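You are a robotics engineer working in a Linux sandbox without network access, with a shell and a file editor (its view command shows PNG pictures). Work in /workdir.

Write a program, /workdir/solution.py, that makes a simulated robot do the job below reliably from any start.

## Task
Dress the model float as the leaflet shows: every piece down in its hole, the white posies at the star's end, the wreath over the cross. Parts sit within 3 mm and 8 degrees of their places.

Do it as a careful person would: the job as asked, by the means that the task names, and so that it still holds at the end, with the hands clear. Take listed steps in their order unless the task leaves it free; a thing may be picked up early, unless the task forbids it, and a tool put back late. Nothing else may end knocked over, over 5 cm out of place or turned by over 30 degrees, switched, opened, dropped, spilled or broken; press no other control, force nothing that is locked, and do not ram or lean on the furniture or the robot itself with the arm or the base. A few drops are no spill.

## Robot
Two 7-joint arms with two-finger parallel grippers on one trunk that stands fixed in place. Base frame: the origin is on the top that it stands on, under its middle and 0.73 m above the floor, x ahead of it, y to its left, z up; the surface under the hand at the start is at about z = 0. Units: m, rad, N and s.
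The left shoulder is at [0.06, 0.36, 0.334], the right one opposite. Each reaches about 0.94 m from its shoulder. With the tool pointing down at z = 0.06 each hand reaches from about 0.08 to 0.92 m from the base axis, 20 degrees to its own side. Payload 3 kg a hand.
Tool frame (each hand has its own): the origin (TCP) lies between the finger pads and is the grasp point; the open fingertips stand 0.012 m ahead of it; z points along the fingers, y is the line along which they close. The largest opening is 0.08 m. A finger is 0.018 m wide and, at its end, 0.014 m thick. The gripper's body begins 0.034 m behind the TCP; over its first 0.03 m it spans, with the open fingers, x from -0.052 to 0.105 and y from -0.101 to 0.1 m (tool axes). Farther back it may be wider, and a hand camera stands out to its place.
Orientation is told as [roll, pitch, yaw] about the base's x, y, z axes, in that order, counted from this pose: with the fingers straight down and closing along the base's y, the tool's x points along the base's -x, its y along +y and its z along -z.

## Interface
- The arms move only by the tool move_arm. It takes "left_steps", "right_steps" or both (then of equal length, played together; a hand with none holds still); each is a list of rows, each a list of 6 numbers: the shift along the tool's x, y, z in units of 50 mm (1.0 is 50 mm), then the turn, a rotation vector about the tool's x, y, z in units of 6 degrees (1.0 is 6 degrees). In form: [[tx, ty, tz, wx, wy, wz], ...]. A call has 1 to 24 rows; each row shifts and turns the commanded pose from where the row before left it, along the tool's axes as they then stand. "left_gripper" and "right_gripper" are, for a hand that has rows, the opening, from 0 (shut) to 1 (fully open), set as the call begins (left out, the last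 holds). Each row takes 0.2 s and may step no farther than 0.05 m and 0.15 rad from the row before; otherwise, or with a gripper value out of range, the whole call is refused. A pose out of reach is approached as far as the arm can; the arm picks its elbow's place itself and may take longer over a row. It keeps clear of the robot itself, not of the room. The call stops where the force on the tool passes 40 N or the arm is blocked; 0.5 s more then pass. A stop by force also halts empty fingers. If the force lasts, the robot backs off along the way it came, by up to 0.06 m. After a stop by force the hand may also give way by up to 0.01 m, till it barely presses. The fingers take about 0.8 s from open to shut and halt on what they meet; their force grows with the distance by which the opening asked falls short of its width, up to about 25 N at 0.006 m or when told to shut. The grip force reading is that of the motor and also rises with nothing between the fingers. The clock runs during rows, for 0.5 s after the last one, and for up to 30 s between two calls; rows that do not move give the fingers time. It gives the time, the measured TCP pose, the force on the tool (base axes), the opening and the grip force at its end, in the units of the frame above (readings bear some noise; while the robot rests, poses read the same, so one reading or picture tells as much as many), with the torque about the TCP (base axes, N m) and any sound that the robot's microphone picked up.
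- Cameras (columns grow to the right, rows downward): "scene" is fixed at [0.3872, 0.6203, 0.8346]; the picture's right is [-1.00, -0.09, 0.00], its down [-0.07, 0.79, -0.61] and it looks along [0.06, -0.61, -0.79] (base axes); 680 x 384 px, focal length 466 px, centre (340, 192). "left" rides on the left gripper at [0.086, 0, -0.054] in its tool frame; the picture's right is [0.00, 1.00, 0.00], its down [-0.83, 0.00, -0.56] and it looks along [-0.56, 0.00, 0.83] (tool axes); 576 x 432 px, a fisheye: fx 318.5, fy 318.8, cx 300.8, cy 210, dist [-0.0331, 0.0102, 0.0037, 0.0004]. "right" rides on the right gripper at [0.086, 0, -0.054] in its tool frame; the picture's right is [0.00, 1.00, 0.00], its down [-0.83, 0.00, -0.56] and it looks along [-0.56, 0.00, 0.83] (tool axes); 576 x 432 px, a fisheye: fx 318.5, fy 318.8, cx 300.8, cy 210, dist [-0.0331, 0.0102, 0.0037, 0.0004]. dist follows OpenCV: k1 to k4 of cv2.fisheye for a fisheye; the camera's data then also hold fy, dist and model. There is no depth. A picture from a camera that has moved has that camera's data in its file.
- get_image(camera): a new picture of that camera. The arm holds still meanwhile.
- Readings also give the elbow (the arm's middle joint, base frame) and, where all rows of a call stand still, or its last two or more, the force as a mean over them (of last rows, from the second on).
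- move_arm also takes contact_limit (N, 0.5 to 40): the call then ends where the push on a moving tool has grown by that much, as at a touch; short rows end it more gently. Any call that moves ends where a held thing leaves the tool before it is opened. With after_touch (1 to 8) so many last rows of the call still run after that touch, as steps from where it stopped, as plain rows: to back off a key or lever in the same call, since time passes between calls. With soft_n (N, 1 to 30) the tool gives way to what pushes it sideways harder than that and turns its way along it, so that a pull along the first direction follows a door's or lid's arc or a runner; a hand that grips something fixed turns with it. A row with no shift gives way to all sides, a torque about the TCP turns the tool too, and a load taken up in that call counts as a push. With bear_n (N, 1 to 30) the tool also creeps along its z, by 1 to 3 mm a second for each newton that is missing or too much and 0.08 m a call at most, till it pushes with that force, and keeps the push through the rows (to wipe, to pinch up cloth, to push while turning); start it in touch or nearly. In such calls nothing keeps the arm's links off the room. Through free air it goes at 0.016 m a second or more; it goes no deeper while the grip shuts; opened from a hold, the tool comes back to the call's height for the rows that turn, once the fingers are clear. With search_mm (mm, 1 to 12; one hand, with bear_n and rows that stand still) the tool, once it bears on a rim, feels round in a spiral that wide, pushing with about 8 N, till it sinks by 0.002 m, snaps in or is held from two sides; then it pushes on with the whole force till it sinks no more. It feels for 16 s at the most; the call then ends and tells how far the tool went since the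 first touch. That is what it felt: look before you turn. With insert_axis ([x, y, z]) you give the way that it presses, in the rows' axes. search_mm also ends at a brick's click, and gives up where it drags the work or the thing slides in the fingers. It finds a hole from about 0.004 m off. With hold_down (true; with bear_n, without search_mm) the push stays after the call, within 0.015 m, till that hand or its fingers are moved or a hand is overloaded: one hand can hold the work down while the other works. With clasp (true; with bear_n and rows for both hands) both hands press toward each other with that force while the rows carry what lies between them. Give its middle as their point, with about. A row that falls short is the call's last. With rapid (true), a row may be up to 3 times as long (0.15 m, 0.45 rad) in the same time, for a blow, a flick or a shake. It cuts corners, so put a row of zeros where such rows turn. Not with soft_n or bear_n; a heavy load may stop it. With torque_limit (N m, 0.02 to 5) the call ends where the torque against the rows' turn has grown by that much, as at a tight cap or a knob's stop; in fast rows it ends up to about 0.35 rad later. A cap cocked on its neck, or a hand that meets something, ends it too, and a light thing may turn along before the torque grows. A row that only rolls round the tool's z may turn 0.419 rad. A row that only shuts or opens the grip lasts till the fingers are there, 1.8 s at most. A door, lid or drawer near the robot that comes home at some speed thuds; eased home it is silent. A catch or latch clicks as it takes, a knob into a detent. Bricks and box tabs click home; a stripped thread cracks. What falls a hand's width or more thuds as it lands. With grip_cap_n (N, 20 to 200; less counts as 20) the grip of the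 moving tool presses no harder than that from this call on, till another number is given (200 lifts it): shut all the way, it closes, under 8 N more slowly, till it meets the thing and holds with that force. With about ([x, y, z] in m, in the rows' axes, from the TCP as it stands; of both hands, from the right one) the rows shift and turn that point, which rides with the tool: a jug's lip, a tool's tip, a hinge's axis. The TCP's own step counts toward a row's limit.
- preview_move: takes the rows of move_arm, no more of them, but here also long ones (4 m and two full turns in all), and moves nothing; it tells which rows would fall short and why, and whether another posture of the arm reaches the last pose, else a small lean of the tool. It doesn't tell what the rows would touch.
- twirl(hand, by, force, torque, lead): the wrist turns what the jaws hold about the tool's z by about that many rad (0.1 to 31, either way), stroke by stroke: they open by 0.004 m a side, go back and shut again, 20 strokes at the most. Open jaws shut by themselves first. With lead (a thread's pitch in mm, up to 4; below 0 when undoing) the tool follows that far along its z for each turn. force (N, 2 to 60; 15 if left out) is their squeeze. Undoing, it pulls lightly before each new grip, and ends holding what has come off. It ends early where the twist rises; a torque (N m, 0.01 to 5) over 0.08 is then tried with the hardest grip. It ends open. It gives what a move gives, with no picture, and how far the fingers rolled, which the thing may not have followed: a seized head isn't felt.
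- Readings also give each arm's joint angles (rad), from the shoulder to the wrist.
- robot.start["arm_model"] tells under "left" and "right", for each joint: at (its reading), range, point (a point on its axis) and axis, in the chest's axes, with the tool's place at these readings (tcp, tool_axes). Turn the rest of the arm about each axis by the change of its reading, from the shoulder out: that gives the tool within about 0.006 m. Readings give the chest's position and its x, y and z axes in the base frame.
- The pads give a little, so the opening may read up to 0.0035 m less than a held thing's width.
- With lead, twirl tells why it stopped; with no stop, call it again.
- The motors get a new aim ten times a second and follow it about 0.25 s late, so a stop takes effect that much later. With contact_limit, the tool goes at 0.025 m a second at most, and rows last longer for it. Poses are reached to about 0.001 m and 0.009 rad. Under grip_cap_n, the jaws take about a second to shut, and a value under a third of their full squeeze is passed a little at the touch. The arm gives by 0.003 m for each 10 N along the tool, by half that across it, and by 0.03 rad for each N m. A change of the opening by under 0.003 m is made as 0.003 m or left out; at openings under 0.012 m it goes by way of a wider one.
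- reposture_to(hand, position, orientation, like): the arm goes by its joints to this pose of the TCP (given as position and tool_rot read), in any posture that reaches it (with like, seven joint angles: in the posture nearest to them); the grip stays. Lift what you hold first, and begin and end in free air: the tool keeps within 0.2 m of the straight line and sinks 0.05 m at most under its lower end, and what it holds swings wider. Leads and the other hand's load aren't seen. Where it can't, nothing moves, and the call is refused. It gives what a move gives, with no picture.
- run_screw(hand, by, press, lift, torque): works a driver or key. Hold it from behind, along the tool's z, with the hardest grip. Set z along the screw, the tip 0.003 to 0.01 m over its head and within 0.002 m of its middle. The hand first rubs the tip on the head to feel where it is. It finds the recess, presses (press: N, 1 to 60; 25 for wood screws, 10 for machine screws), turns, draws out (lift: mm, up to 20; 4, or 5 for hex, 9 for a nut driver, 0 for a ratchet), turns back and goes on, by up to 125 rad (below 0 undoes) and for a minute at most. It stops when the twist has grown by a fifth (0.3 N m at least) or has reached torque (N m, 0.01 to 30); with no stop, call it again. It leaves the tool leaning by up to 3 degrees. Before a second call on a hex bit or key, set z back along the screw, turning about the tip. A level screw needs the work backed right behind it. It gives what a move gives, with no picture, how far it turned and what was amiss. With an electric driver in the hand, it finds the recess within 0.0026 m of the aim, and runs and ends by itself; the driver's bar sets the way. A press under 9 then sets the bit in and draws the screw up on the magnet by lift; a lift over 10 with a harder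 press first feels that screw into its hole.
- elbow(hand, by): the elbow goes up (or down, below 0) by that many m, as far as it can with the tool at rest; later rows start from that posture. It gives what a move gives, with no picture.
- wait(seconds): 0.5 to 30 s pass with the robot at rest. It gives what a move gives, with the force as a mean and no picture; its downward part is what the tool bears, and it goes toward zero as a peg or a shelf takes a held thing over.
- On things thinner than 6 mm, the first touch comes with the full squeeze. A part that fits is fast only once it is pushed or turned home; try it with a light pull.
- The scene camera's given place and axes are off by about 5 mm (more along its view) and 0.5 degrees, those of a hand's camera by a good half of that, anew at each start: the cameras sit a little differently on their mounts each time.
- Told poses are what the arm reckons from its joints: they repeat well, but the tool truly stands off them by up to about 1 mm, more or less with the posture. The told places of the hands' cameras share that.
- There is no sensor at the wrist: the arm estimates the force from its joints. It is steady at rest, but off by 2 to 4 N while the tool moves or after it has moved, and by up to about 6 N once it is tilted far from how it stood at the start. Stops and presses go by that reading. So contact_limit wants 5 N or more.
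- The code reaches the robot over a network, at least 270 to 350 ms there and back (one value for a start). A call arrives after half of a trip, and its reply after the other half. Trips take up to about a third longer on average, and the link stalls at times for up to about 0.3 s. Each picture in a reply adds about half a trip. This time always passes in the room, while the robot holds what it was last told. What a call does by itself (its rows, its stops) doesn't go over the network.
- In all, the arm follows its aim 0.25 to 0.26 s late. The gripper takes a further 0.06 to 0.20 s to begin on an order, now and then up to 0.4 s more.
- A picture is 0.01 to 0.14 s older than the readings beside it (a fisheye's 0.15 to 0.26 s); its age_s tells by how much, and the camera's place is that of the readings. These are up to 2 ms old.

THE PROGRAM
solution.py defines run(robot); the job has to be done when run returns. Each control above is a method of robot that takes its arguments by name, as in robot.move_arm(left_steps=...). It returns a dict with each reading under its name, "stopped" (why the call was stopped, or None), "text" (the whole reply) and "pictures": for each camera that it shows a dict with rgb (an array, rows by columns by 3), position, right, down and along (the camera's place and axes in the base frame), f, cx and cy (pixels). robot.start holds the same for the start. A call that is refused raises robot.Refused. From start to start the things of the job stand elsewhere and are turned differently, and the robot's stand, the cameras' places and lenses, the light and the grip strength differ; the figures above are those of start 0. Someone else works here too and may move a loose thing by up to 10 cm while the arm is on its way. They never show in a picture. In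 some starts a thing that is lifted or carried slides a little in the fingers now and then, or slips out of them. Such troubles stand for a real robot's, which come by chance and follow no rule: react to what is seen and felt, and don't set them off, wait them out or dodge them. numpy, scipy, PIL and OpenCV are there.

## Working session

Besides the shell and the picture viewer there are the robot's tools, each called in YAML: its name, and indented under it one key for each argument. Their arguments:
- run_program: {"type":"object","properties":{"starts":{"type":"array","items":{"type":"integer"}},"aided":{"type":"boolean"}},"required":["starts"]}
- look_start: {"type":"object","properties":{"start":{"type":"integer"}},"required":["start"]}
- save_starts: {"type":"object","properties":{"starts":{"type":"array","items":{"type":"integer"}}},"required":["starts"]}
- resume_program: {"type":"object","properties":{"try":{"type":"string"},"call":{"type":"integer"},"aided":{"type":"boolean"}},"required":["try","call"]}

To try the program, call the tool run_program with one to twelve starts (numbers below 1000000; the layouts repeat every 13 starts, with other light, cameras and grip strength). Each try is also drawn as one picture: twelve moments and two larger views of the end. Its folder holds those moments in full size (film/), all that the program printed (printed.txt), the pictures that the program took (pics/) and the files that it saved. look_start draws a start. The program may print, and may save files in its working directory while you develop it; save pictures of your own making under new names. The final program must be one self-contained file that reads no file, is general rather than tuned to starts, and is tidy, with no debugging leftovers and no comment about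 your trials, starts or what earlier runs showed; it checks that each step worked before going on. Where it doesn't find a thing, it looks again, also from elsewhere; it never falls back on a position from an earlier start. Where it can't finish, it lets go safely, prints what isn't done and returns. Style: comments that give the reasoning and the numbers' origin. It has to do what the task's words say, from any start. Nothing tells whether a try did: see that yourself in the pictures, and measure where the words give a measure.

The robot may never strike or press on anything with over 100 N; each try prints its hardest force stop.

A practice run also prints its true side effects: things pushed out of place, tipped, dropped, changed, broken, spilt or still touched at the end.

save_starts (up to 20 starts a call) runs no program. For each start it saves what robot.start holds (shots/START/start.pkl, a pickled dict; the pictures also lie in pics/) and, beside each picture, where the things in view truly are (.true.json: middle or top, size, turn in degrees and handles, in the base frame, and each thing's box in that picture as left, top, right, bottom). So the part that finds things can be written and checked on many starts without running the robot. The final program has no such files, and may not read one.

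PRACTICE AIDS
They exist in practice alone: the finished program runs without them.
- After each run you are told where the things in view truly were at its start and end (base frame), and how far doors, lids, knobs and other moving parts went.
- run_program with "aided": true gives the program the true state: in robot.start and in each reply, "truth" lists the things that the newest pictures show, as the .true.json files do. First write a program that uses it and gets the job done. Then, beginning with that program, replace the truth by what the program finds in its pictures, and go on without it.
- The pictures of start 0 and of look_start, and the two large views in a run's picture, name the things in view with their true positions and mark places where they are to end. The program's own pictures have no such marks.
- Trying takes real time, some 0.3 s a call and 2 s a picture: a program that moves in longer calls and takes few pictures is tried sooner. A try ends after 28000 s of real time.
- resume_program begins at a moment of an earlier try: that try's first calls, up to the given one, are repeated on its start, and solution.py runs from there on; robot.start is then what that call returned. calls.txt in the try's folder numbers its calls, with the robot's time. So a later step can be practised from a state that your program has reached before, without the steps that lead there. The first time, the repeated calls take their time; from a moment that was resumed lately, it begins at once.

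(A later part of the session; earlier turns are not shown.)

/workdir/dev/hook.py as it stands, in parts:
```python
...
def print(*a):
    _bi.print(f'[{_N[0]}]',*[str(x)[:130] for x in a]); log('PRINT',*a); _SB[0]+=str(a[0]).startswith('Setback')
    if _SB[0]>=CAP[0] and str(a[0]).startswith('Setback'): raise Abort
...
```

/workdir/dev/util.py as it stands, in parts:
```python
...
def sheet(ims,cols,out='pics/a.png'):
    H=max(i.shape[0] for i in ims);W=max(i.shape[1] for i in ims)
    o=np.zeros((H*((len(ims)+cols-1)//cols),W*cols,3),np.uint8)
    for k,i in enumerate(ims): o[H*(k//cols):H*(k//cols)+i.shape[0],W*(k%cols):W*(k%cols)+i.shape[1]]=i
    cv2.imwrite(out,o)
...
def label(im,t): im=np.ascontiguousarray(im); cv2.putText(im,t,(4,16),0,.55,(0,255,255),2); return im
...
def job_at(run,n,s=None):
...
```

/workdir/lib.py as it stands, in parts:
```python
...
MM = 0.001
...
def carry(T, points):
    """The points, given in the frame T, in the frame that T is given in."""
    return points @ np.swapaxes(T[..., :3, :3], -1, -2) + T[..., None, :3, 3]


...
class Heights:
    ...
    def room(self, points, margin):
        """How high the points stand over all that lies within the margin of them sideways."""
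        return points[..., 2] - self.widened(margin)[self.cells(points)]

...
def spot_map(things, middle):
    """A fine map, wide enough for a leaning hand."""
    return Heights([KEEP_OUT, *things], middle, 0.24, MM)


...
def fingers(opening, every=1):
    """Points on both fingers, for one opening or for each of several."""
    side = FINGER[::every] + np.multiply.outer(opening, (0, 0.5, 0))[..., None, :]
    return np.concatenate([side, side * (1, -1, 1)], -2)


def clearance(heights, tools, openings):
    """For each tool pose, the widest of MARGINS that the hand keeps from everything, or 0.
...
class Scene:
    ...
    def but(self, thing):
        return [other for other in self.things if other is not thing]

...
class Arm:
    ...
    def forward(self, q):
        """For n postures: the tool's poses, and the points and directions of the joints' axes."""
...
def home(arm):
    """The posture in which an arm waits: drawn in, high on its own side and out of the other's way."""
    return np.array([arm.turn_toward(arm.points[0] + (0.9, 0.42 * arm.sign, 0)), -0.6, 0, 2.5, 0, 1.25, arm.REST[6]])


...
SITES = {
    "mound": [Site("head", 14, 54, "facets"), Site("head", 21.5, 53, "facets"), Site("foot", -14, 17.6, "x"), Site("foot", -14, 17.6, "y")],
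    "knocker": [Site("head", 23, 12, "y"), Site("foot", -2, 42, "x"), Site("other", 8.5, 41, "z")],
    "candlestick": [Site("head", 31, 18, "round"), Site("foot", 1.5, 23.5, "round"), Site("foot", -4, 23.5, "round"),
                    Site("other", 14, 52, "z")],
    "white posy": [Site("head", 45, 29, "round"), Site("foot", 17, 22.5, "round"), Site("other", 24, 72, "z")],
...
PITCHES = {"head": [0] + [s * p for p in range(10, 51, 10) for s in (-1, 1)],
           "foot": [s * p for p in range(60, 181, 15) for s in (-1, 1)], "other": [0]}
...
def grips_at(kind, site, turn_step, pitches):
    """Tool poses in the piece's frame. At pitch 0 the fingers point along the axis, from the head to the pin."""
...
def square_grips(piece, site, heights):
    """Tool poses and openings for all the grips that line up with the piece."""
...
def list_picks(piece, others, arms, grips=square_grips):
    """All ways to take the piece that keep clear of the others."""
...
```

```bash
cd /workdir && export OMP_NUM_THREADS=1 OPENBLAS_NUM_THREADS=1 && n=$(sed -n '2216,2232p' runs/018_start25/log.txt | grep -o 'v[0-9][0-9][0-9]' | head -1 | tr -d v) && echo $n && cat > dev/t9.py <<E
from dev.util import *
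from dev.f3 import put
J,v=job_at('018_start25',int('$n')); S=J.scene
for a in J.arms: put(a,a.forward(home(a)[None])[0][0],home(a))
P=[p for p in S.loose if p.kind=='taper' and p.T[2,2]<.5][0]; print(P.T,P.centre*1e3)
without=spot_map(S.but(P),P.centre)
for site in SITES['taper']:
    tools = P.T @ grips_at(P.kind, site, 7.5, PITCHES[site.role]); tools = tools[tools[:, 2, 2] < -0.5]
    short = 1.6 * MM - without.room(carry(tools, fingers(site.opening, 3)), 0).min(1, initial=1); print(np.sort(short)[:6]*1e3)
    tools,op=square_grips(P,site,without); print(len(tools),clearance(without,tools,op), [without.room(carry(T,fingers(site.opening)),0).min()*1e3 for T in tools[:4]])
print(len(list_picks(P,S.but(P),J.arms)),len(list_picks(P,S.but(P),J.arms,askew_grips)))
E
python -m dev.t9
```

```text
400
[[-0.19 -0.95  0.26  0.48]
 [ 0.05  0.26  0.96 -0.49]
 [-0.98  0.2   0.    0.01]
 [ 0.    0.    0.    1.  ]] [ 486.14 -478.65    5.94]
[11.72 11.72 11.72 11.72 12.09 12.09]
0 [] []
[ 9.12  9.12  9.12  9.12 11.03 11.03]
0 [] []
0 0
```

```bash
cd /workdir && for r in 018_start35 018_start25 018_start31; do grep -B7 "PRINT Setback: the fingers didn" runs/$r/log.txt | grep -v "fit confirm\|PRINT" | cut -c1-150; echo; done; grep -B14 "PRINT Setback: the hands met" runs/018_start19/log.txt | cut -c1-160; grep -h "fit confirm float" runs/01[678]*/log.txt | awk '{gsub(/[\[\]]/," "); if ($8*$8+$9*$9>36) print}' | head -5; grep -h "PRINT Setback: the float" runs/*/log.txt | wc -l
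```

```text
      fit measure lantern n780 s0.55 w0.52 d[1.3 2.1 0. ] r[0.  0.  0.7] 
      fit measure candlestick n379 s0.65 w0.65 d[-0.  0.  0.] r[-0.  -0.   0.6] 
      fit measure lantern n723 s0.41 w0.35 d[-0.2  0.5 -2.5] r[ 1.2  0.4 -1.2] 
    [495] t936 r move n4 cont=6 [143.7 223.8  29.8] q [ 1.1  0.7  0.3  2.1 -1.5  0.5  1.4] F [1. 0. 0.] w54.0   
    [496] t938 r move n1 grip=0.0 [144.6 225.6  35.3] q [ 1.1  0.6  0.3  2.1 -1.5  0.5  1.4] F [ 2.  0. 12.] w0.0   
    [497] t940 r move n1 grip=0.67 [144.5 227.9  42.6] q [ 1.1  0.6  0.3  2.1 -1.5  0.5  1.4] F [ 3.  3. 16.] w52.6   
    [498] t942 r move n5 [134.7 216.8  51.6] q [ 1.1  0.6  0.4  2.1 -1.5  0.5  1.3] F [2. 1. 0.] w53.4   
--
      fit measure white posy n213 s0.70 w0.70 d[-0.2  1.1  0. ] r[ 0.  -0.   0.5] true-err [ 1.6  1.4 -0.8]
      fit measure candlestick n123 s0.71 w0.73 d[ 0.7 -0.4  0. ] r[0.  0.  0.1] true-err [ 1.2  0.3 -0.2]
    [836] t1667 r move n4 cont=6 [148.2 248.3  19.2] q [ 1.   0.7  0.4  2.1  0.2  0.1 -1.3] F [2. 1. 0.] w30.6   
    [837] t1669 r move n1 grip=0.0 [148.2 248.1  18.8] q [ 1.   0.7  0.4  2.1  0.2  0.1 -1.3] F [2. 0. 0.] w7.2   
    [838] t1670 r move n1 grip=0.38 [148.2 248.1  18.8] q [ 1.   0.7  0.4  2.1  0.2  0.1 -1.3] F [2. 0. 0.] w30.2   
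    [839] t1672 r move n5 [152.8 240.9  42.2] q [ 1.   0.7  0.4  2.1  0.3  0.2 -1.3] F [ 2.  0. -0.] w30.2   

      fit measure knocker n164 s0.58 w0.57 d[-0.3 -0.  -0. ] r[ 0.  -0.   0.5] true-err [ 0.  -0.6 -0.5]
    [166] t336 r move n4 cont=6 [743.7 -93.   15.8] q [ 0.3  1.   0.   1.3 -0.   0.8 -0.8] F [ 0.  1. -0.] w54.0   
    [167] t338 r move n1 grip=0.0 [743.8 -92.9  16.1] q [ 0.3  1.   0.   1.3 -0.   0.8 -0.8] F [0. 1. 0.] w35.4   
    [168] t340 r move n1 grip=0.67 [743.8 -92.9  16.1] q [ 0.3  1.   0.   1.3 -0.   0.8 -0.8] F [0. 1. 0.] w53.5   
    [169] t341 r move n5 [744.4 -93.   40.5] q [ 0.3  1.   0.   1.3 -0.   0.8 -0.8] F [ 0.  0. -1.] w53.5   

    [772] look right v223
      fit measure lantern n1024 s0.48 w0.46 d[-0.1 -0.3 -3.1] r[-12.2   5.3   0.1] 
    [774] t1312 r move n4 cont=6 [120.4 224.8  23.3] q [0.7 0.8 0.7 2.2 0.4 0.  1.1] F [-0. -2. -2.] w31.2   
    [775] t1314 r move n1 grip=0.0 [121.3 226.5  27.5] q [0.7 0.8 0.7 2.2 0.4 0.  1.1] F [-0.  2.  9.] w8.8   
    [776] t1315 r move n1 grip=0.39 [121.3 226.5  27.5] q [0.7 0.8 0.7 2.2 0.4 0.  1.1] F [-2.  0. -2.] w30.8   
    [777] t1317 r move n5 [130.  215.5  44.4] q [0.6 0.8 0.8 2.2 0.4 0.1 1.1] F [-0. -0. -3.] w30.8   

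      fit find_load knocker n219 s0.61 w0.57 d[-0.1  0.1 -0.1] r[-0.3 -0.3 -0.1] true-err [-1.2 -1.  -1.3]
      load knocker [ 0.6 -0.1  7.6] [0.79 0.01 0.61] s0.61
    [234] t403 r repo n0 [409.   30.  444.7] q [ 0.7 -0.4  0.2  2.5 -0.1  0.4 -1.3] F [ 3. -2. -1.] w70.7   
    [236] t404 r move n1 grip=0.24 [409.8  29.3 445.1] q [ 0.7 -0.4  0.2  2.5 -0.1  0.4 -1.3] F [ 3. -1. -0.] w19.2   
    [237] look right v067
      fit hand_over knocker n133 s0.44 w0.48 d[-0.7 -0.4  2.1] r[ 0.1  0.3 -0.1] true-err [-1.7 -1.5  0.7]
    [239] t408 r move n3 cont=6 [435.8  49.9 403.2] q [ 0.6 -0.3  0.2  2.4 -0.2  0.3 -1.2] F [ 1. -2. -0.] w19.2   
    [240] look right v068
      fit hand_over knocker n288 s0.44 w0.42 d[-0.2 -2.   2.8] r[ 0.9 -0.5 -0.1] true-err [-1.4 -3.   1.4]
    [242] t411 r move n2 cont=6 [447.5  57.6 387.3] q [ 0.6 -0.2  0.2  2.4 -0.3  0.3 -1.2] F [ 2. -1.  1.] w19.2 stopped in row 2 (right hand): TOUCH  
    [243] t413 r move n5 [405.1  25.5 452.3] q [ 0.7 -0.4  0.2  2.5 -0.1  0.5 -1.3] F [ 2. -2.  0.] w19.2   
    [244] look left v069
      fit find_load knocker n220 s0.61 w0.57 d[-0.1  0.1 -0.1] r[-0.4 -0.3 -0.1] true-err [-0.7 -0.2 -1.3]
      load knocker [ 0.6 -0.1  7.6] [0.79 0.01 0.61] s0.61
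PRINT Setback: the hands met.
      fit confirm float n13 s0.86 w0.91 d  4.  -6.1  0.   r  0.  -0.  -1.5  true-err   2.1 -4.8  0.  
      fit confirm float n37 s0.70 w0.74 d  7.5 -1.1  0.   r  0.   0.  -0.5  true-err   6.8 -1.5  0.  
      fit confirm float n24 s0.65 w0.74 d  6.8 -2.   0.   r 0.  0.  0.4  true-err   7.5 -0.8  0.  
      fit confirm float n24 s0.65 w0.77 d  6.2 -0.5  0.   r 0.  0.  0.2  true-err   6.9 -2.1  0.  
      fit confirm float n13 s0.83 w0.88 d  4.  -5.2  0.   r  0.  -0.  -1.1  true-err   4.2 -3.7  0.  
1
```

```bash
cd /workdir && export OMP_NUM_THREADS=1 OPENBLAS_NUM_THREADS=1 && grep -n -B22 "PRINT Setback: the lantern doesn" runs/018_start19/log.txt | grep -v "fit confirm" | cut -c1-200 | head -24; python - <<'E'
from dev.util import *
ims=[]
for n in (304,311):
    v=rv('018_start25',n); ims.append(label(cv2.resize(v.rgb[130:400,170:430,::-1],None,fx=2,fy=2),str(n)))
sheet(ims,2)
E
```

```text
1181-    [696] t1070 r move n3 [288.7  -9.1 205. ] q [ 0.9 -0.2  0.1  2.7  0.1  0.5 -3.4] F [ 1. -2.  1.] w24.8   
1182-    [697] look right v179
1183-      fit find_load lantern n288 s0.51 w0.44 d[0.6 0.8 0.1] r[0.  0.  0.5] 
1184-      load lantern [39.4 -0.1 35.8] [-0.77  0.01 -0.64] s0.51
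1187-    [698] t1075 r repo n0 [282.9 -21.9 166. ] q [ 1.   0.3  0.1  2.1 -0.3  1.6 -3.3] F [ 1.  2. -0.] w24.8   
1188-    [699] look right v180
1189-      fit find_load lantern n284 s0.57 w0.51 d[ 0.4  0.6 -0.7] r[ 0.  -0.1 -0. ] 
1190-      load lantern [39.4  0.3 35.8] [-0.77 -0.   -0.64] s0.57
1192-    [701] t1078 r move n2 cont=6 [283.2 -21.2 149.5] q [ 1.   0.4  0.1  2.1 -0.3  1.5 -3.3] F [1. 1. 2.] w24.8   
1193-    [702] look right v181
1194-      fit find_load lantern n280 s0.55 w0.49 d[ 0.3  0.5 -0.6] r[ 0.  -0.1  0.1] 
1195-      load lantern [39.2  0.3 35.8] [-0.77 -0.   -0.64] s0.55
1197-    [704] t1081 r move n6 cont=6 [283.4 -20.7 146.2] q [ 1.   0.4  0.1  2.1 -0.3  1.5 -3.3] F [2. 2. 2.] w24.8 stopped in row 4 (right hand): TOUCH  
1198-    [705] t1091 r move n3 bear=8 sear=4 [283.5 -18.  133.3] q [ 1.   0.4  0.2  2.1 -0.3  1.5 -3.3] F [0. 2. 3.] w24.8 stopped in row 3 (right hand): it sank and bears again, or is held from two s
1199-    [706] look right v182
1200-      fit find_load lantern n253 s0.46 w0.42 d[ 0.1  0.6 -0.7] r[-0.1 -0.2 -0.1] 
1201-      load lantern [42.6  0.5 29.9] [-0.83 -0.01 -0.55] s0.56
1202-    [707] t1094 r move n6 [283.9 -17.3 166.2] q [ 0.9  0.4  0.2  2.1 -0.3  1.6 -3.3] F [0. 3. 0.] w24.8   
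1203:PRINT Setback: the lantern doesn't go into its place.
--
1209-      fit find_load lantern n292 s0.56 w0.51 d[0.1 0.1 0. ] r[0.1 0.2 0.4] 
1210-      load lantern [42.7  0.2 29.9] [-0.83 -0.   -0.55] s0.56
1213-    [715] t1103 r move n1 [289.8 -12.  229. ] q [ 0.9 -0.3  0.1  2.7  0.1  0.6 -3.3] F [ 1. -0. -1.] w24.8   
1214-    [716] t1106 r repo n0 [283.  -21.9 228.3] q [ 1.   0.3  0.1  2.  -0.3  1.8 -3.4] F [ 1.  2. -0.] w24.8   
```

View /workdir/pics/a.png

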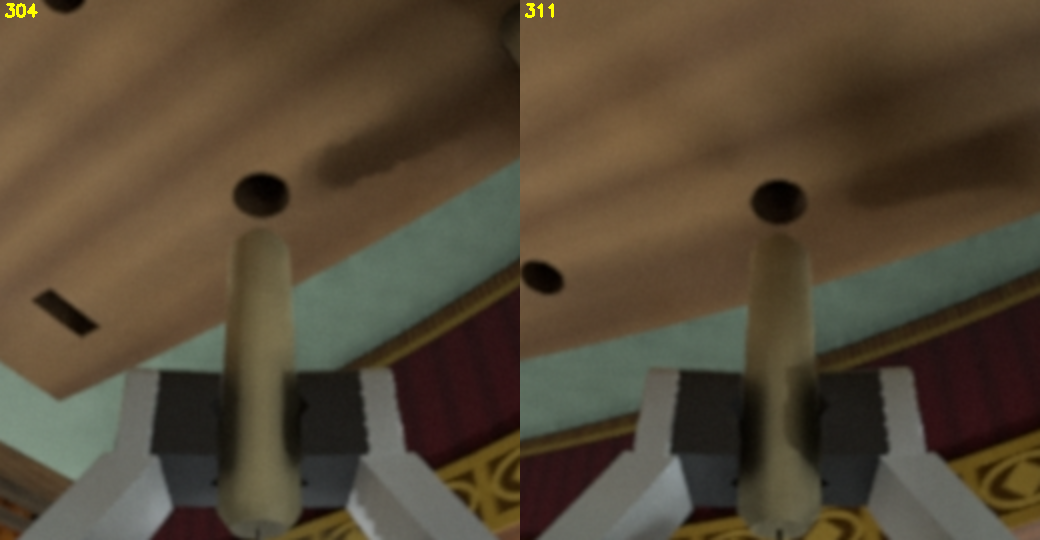

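```bash
cd /workdir; wc -l src/*.py; cat build.sh; cat dev/sub.py
```

```text
    95 src/10_geometry.py
   223 src/20_models.py
   238 src/30_seeing.py
   131 src/45_clearance.py
   202 src/47_finding.py
   268 src/48_scene.py
   190 src/50_arms.py
   471 src/60_plans.py
   503 src/70_job.py
  2321 total
#!/bin/bash
cd /workdir; cat src/[0-9]*.py > lib.py
if [ "$1" = final ]; then cp lib.py solution.py; elif [ -n "$1" ]; then cat lib.py dev/hook.py > solution.py; [ -f "$1" ] && cat "$1" >> solution.py; fi; true
def sub(f,a,b,n=1):
    f='/workdir/'+f; s=open(f).read(); assert s.count(a)>=1,(f,a); open(f,'w').write(s.replace(a,b) if n==0 else s.replace(a,b,n))
def cut(f,a,b,new=''):
    f='/workdir/'+f; s=open(f).read(); i=s.index(a); j=s.index(b,i) if b else len(s); open(f,'w').write(s[:i]+new+s[j:])
```

```bash
cd /workdir; cat src/48_scene.py
```

```text
# ---------------------------------------------------------------- what lies where

class Trouble(Exception):
    """A step didn't go as planned; the message says how. Things may not be where they were seen."""


class Hitch(Trouble):
    """A trouble that left everything where it was."""


class Place:
    """Where a piece is to end, in the float's frame, its step in the leaflet, and the place that carries it."""

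    def __init__(self, step, kind, xy, z, on=None):
        self.step, self.kind, self.T, self.on = step, kind, pose(np.array([*xy, z]) * MM), on


def leaflet_order():
    mound = Place(1, "mound", (0, 0), TIER)
    sticks = [Place(2, "candlestick", xy, TIER) for xy in STICK_HOLES]
    cross = Place(6, "cross", (0, 0), TIER + 21, on=mound)  # its foot goes 22 mm into the mound
    return [mound, Place(1, "knocker", SLOT, DECK), *sticks,
            *(Place(3, "white posy" if y < 0 else "pink posy", (x, y), DECK) for x, y in POSY_HOLES),
            *(Place(4, "lantern", xy, DECK) for xy in LANTERN_HOLES),
            *(Place(5, "taper", xy, TIER + 41, on=stick) for xy, stick in zip(STICK_HOLES, sticks)),
            cross, Place(7, "wreath", (0, 0), TIER + 21 + 92, on=cross)]  # it rests on the crossbar


PLACES = leaflet_order()
# How far a thing may be from where it was seen before: about the error of a view from far off.
SETTLED = np.array([2 * MM, 2 * MM, 1e-6, 1e-6, 1e-6, 1 * DEG])
# How loosely a piece stands in its hole, which is 1.6 mm wider than its pin.
PLAY = np.array([MM, MM, 1e-6, 1 * DEG, 1 * DEG, 3 * DEG])


def overlap(piece, thing):
    """How deep a piece, but for its pin, reaches into another thing."""
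    body = piece.model.skin[piece.model.skin[:, 2] > 0]
    return -thing.model.distance(carry(inv(thing.T) @ piece.T, body)).min()


def on_table(piece):
    """Its pose, raised as far as a fit has sunk it into the table."""
    return raised(piece.T, max(0, -carry(piece.T, piece.model.corners)[:, 2].min()))


def sits_at(kind, T, goal, within, lean=6 * DEG):
    """Whether a piece at T is within so many metres of the goal, and turned like it; the task allows 8 degrees."""
    miss = inv(turned_like(goal, T, TURNS[kind])) @ T
    return np.linalg.norm(miss[:3, 3]) < within and np.linalg.norm(turn_of(miss[:3, :3])) < lean


class Scene:
    """Everything on the table, as last seen. It begins with the table and the float."""

    def __init__(self, views, arms):
        self.arms, self.stand = arms, Thing("stand", STAND, np.eye(4))
        self.boards, self.leaflet, self.loose, self.seated = [], None, [], {}
        self.table = Table([Backdrop(view) for view in views])
        self.float = find_fixture([Backdrop(view, self.table, [self.stand]) for view in views[::2]], "float", FLOAT)
        if self.float is None:
            raise Trouble("the float isn't to be seen")

    @property
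    def fixtures(self):
        return [thing for thing in (self.stand, self.float, self.leaflet, *self.boards) if thing]

    @property
    def things(self):
        return [*self.fixtures, *self.seated.values(), *self.loose]

    def but(self, thing):
        return [other for other in self.things if other is not thing]

    def around(self, thing, reach=0.12):
        """The other things that could hide a part of this one."""
        return [other for other in self.but(thing)
                if np.linalg.norm(other.centre - thing.centre) < other.model.radius + thing.model.radius + reach]

    def heights(self):
        return table_map(self.things)

    def safe_heights(self):
        """The heights that hold even if a thing has been moved by 10 cm since it was seen."""
        return table_map([]).at_least(self.heights().widened(0.1))

    def missing(self, kind):
        known = self.things + [arm.load for arm in self.arms if arm.load]
        return sum(place.kind == kind for place in PLACES) - sum(thing.kind == kind for thing in known)

    def lacks(self):
        return any(self.missing(kind) > 0 for kind in MODELS)

    def goal(self, place):
        return self.float.T @ place.T

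    def piece_at(self, place):
        return Thing(place.kind, MODELS[place.kind], self.goal(place))

    def seat(self, place):
        """Note a place as filled. What carries it must be there, too."""
        self.seated[place] = self.piece_at(place)
        if place.on:
            self.seat(place.on)

    def holder_of(self, piece):
        """The float or the board that a piece stands in or on, else None."""
        return next((thing for thing in (self.float, *self.boards) if piece.T[2, 2] > 0.99
                     and thing.model.distance(spot(inv(thing.T) @ piece.T, (0, 0, -5 * MM))) < 0), None)

    def could_hold_piece(self, points):
        free = (self.table.inside_by(points) > 5 * MM) & (points[:, 2] > 0) & (points[:, 2] < TALLEST)
        for thing in self.fixtures:
            free &= thing.model.distance(carry(inv(thing.T), points)) > (0 if thing.kind in ("float", "board") else 0.012)
        return free

    def level(self, xy):
        """The height of the face under a place."""
        return max([0.0] + [thing.model.tops(thing.T, xy[None, :2])[0] for thing in (self.float, *self.boards)])

    def fit(self, thing, views, **options):
        fit = Fit(thing.model, thing.T, views, thing.slack, others=self.around(thing), **options)
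        thing.T, thing.support = fit.T, fit.support
        return fit

    def shows(self, kind, T, view):
        """Whether the view shows such a piece standing at T, by its outline and its colours."""
        piece = Thing(kind, MODELS[kind], T, PLAY)
        return (self.fit(piece, [view], spreads=(3, 2, 1.5)).support > 0.33
                and judge([Backdrop(view, self.table, self.things)], piece.model, piece.T[None])[1][0] > 0)

    def confirm(self, views):
        """Measure the float and the boards anew, as far as they show; what is stuck in them goes along."""
        for thing in (self.float, *self.boards):
            fit = Fit(thing.model, thing.T, views, SETTLED, others=self.around(thing), spreads=(5, 2.5, 1.2))
            if fit.count < 40:
                continue
            if fit.weakest < 0.3 or np.linalg.norm((fit.T - thing.T)[:3, 3]) > 8 * MM:
                raise Trouble(f"the {thing.kind} isn't where it was")
            for piece in self.loose:
                if self.holder_of(piece) is thing:
                    piece.T = fit.T @ inv(thing.T) @ piece.T
            thing.T = fit.T
        for place, piece in self.seated.items():
            piece.T = self.goal(place)

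    def take_stock(self, views, earlier):
        """Find all the rest. From an earlier scene come the float's heading and the places that were filled."""
        backdrops = [Backdrop(view, self.table, self.fixtures) for view in views]
        ends = [self.float.T, self.float.T @ flat_pose(0, 0, 0, np.pi)]
        if earlier:
            self.float.T = max(ends, key=lambda T: T[:3, 0] @ earlier.float.T[:3, 0])
        else:  # only the star's end has a slot; the other one is bare deck
            slot = np.array([(x, SLOT[1] + y, DECK) for x in (-6, -3, 0, 3, 6) for y in (-1.5, 1.5)]) * MM
            self.float.T = min(ends, key=lambda T: sum(b.likelihood_at(carry(T, slot), "deck") for b in backdrops))
        for _ in range(2):
            if board := find_fixture(backdrops, "board", BOARD):
                self.fit(board, views, spreads=(8, 6, 4, 2, 1))
                self.boards.append(board)
                for backdrop in backdrops:
                    backdrop.paint(board)
        self.leaflet = find_fixture(backdrops, "leaflet", LEAFLET)
        backdrops = [b.with_things([self.leaflet] if self.leaflet else []) for b in backdrops]
        self.keep_seated(earlier.seated if earlier else [], backdrops)
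        backdrops = [b.with_things(self.seated.values()) for b in backdrops]
        self.find_pieces(backdrops, earlier.loose if earlier else [])
        return backdrops

    def keep_seated(self, places, backdrops):
        """Take these places as filled, but for those where the pictures clearly show no such piece."""
        pieces = {place: self.piece_at(place) for place in places}
        bare = [b.with_things(pieces.values()) for b in backdrops]
        for hidden, backdrop in zip(bare, backdrops):
            hidden.known = backdrop.known
        for place, piece in pieces.items():
            _, mean, views = np.ravel(judge(bare, piece.model, piece.T[None]))
            if mean > 0.5 or views < 1:
                self.seat(place)

    def possible(self, guess):
        """Whether a piece can lie so: over the table, resting on something, and not sunk in anything."""
        lowest, around = carry(guess.T, guess.model.corners)[:, 2].min(), self.around(guess, 0)
        deepest = max([overlap(guess, other) for other in around], default=-1)
        return (self.could_hold_piece(guess.centre[None])[0] and lowest > -6 * MM
                and (lowest < 6 * MM or deepest > -6 * MM) and deepest < 5 * MM)

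    def rate(self, guess, backdrops):
        """How well a guess at a piece matches in colour and outline once it is fitted."""
        self.fit(guess, [b.view for b in backdrops])
        total, mean, views = np.ravel(judge(backdrops, guess.model, guess.T[None]))
        # With three more freedoms a leaning pose always matches a little better.
        return (mean > 1 and views > 1.2 and self.possible(guess)) * total * guess.support * (1 if guess.slack is FLAT else 0.85)

    def find_pieces(self, backdrops, hunches):
        """Add the missing pieces that the views show: first those in holes, then those anywhere, the hunches among them."""
        guesses = [self.piece_at(place) for place in PLACES if place not in self.seated]
        for board, hole in itertools.product(self.boards, BOARD_HOLES):
            guesses += [Thing(kind, model, board.T @ pose(np.array([*hole, BOARD_TOP]) * MM)) for kind, model in MODELS.items()]
        self.accept([(guess, facing(backdrops, guess.centre, 5)) for guess in guesses], backdrops, 1.5, 0.5)
        for least in (1.7, 1.0):
            guesses = [(copy.copy(hunch), facing(backdrops, hunch.centre, 5)) for hunch in hunches]
            for material, kinds in TELLTALES.items():
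                kinds = [kind for kind in kinds if self.missing(kind) > 0]
                for seed in unexplained(backdrops, material, self.could_hold_piece) if kinds else []:
                    seeing = facing(backdrops, seed, 5)
                    guesses += [(guess, seeing) for kind in kinds
                                for guess in guesses_around(seeing, kind, material, seed, self.level(seed)) if self.possible(guess)]
            self.accept(guesses, backdrops, least, 0.33)
        for piece, place in itertools.product(list(self.loose), PLACES):
            if piece.kind == place.kind and sits_at(place.kind, piece.T, self.goal(place), 4 * MM):
                self.loose.remove(piece)
                self.seat(place)

    def hiding_places(self, backdrops):
        """Where a missing piece is likeliest: where its colours show unexplained, then where the table showed least."""
        places = [seed for material, kinds in TELLTALES.items() if any(self.missing(kind) > 0 for kind in kinds)
                  for seed in unexplained(backdrops, material, self.could_hold_piece)]
        cells = np.mgrid[-0.1:0.95:0.02, -0.7:0.7:0.02, 0:1].reshape(3, -1).T
        cells[:, 2] = 0.012 - table_map(self.fixtures).room(cells, 0)
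        cells = cells[self.could_hold_piece(cells) & (cells[:, 2] < 0.15) & (self.table.inside_by(cells) > 0.03)]
        seen = sum(b.gain_at(cells, 0, 0)[1] for b in backdrops) + RANDOM.uniform(0, 2, len(cells))
        # Pieces that fall come to rest near the float and the boards as a rule.
        seen += 10 * table_map([self.float, *self.boards]).apart(cells, 0.01)
        places = places[:3] + list(cells[np.argsort(seen)])
        kept = []
        while places and len(kept) < 6:
            kept.append(places[0])
            places = [place for place in places if np.linalg.norm(place - kept[-1]) > 0.12]
        return kept

    def accept(self, guesses, backdrops, least_gain, least_support):
        """Take the clearest guess against its rivals, let it explain its pixels away, and go on with the next."""
        while guesses := self.ranked(guesses, least_gain):
            leader, seeing = guesses[0]
            rivals = [guess for guess, _ in guesses if np.linalg.norm(guess.centre - leader.centre) < 0.025]
            guesses = [pair for pair in guesses if pair[0] not in rivals]
            best, best_rate = None, 0
            for count, guess in enumerate(rivals[:30]):
                # A true pose has over 0.6 of its outline on edges as a rule; a false one that has the right colours, 0.4.
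                if count >= 4 and best and best.support > 0.6:
                    break
                rate = self.rate(guess, seeing)
                if rate > best_rate and guess.support > least_support:
                    best, best_rate = guess, rate
            if best:
                if best.kind == "wreath" and best.T[2, 2] < 0:  # both its faces are alike
                    best.T = best.T @ pose(2 * best.model.centre, rot((np.pi, 0, 0)))
                best.T = on_table(best)
                self.loose.append(best)
                for backdrop in backdrops:
                    backdrop.paint(best)

    def ranked(self, guesses, least):
        """The guesses that are still open and explain enough, the best first and each only once."""
        scored, kept = [], []
        for guess, seeing in guesses:
            if self.missing(guess.kind) > 0 and all(np.linalg.norm(guess.centre - p.centre) > 0.012 for p in self.loose):
                total, mean, _ = np.ravel(judge(seeing, guess.model, guess.T[None]))
                if mean > least:
                    scored.append((total / len(seeing) * (1 if guess.slack is FLAT else 0.8), guess, seeing))
        for _, guess, seeing in sorted(scored, key=lambda entry: -entry[0]):
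            if not any(guess.kind == other.kind and guess.slack is other.slack and guess.T[:3, 2] @ other.T[:3, 2] > 0.97
                       and np.linalg.norm(guess.centre - other.centre) < 3 * MM
                       and not (TURNS[guess.kind] and abs(guess.T[:3, 0] @ other.T[:3, 0]) < 0.97) for other, _ in kept):
                kept.append((guess, seeing))
        return kept
```

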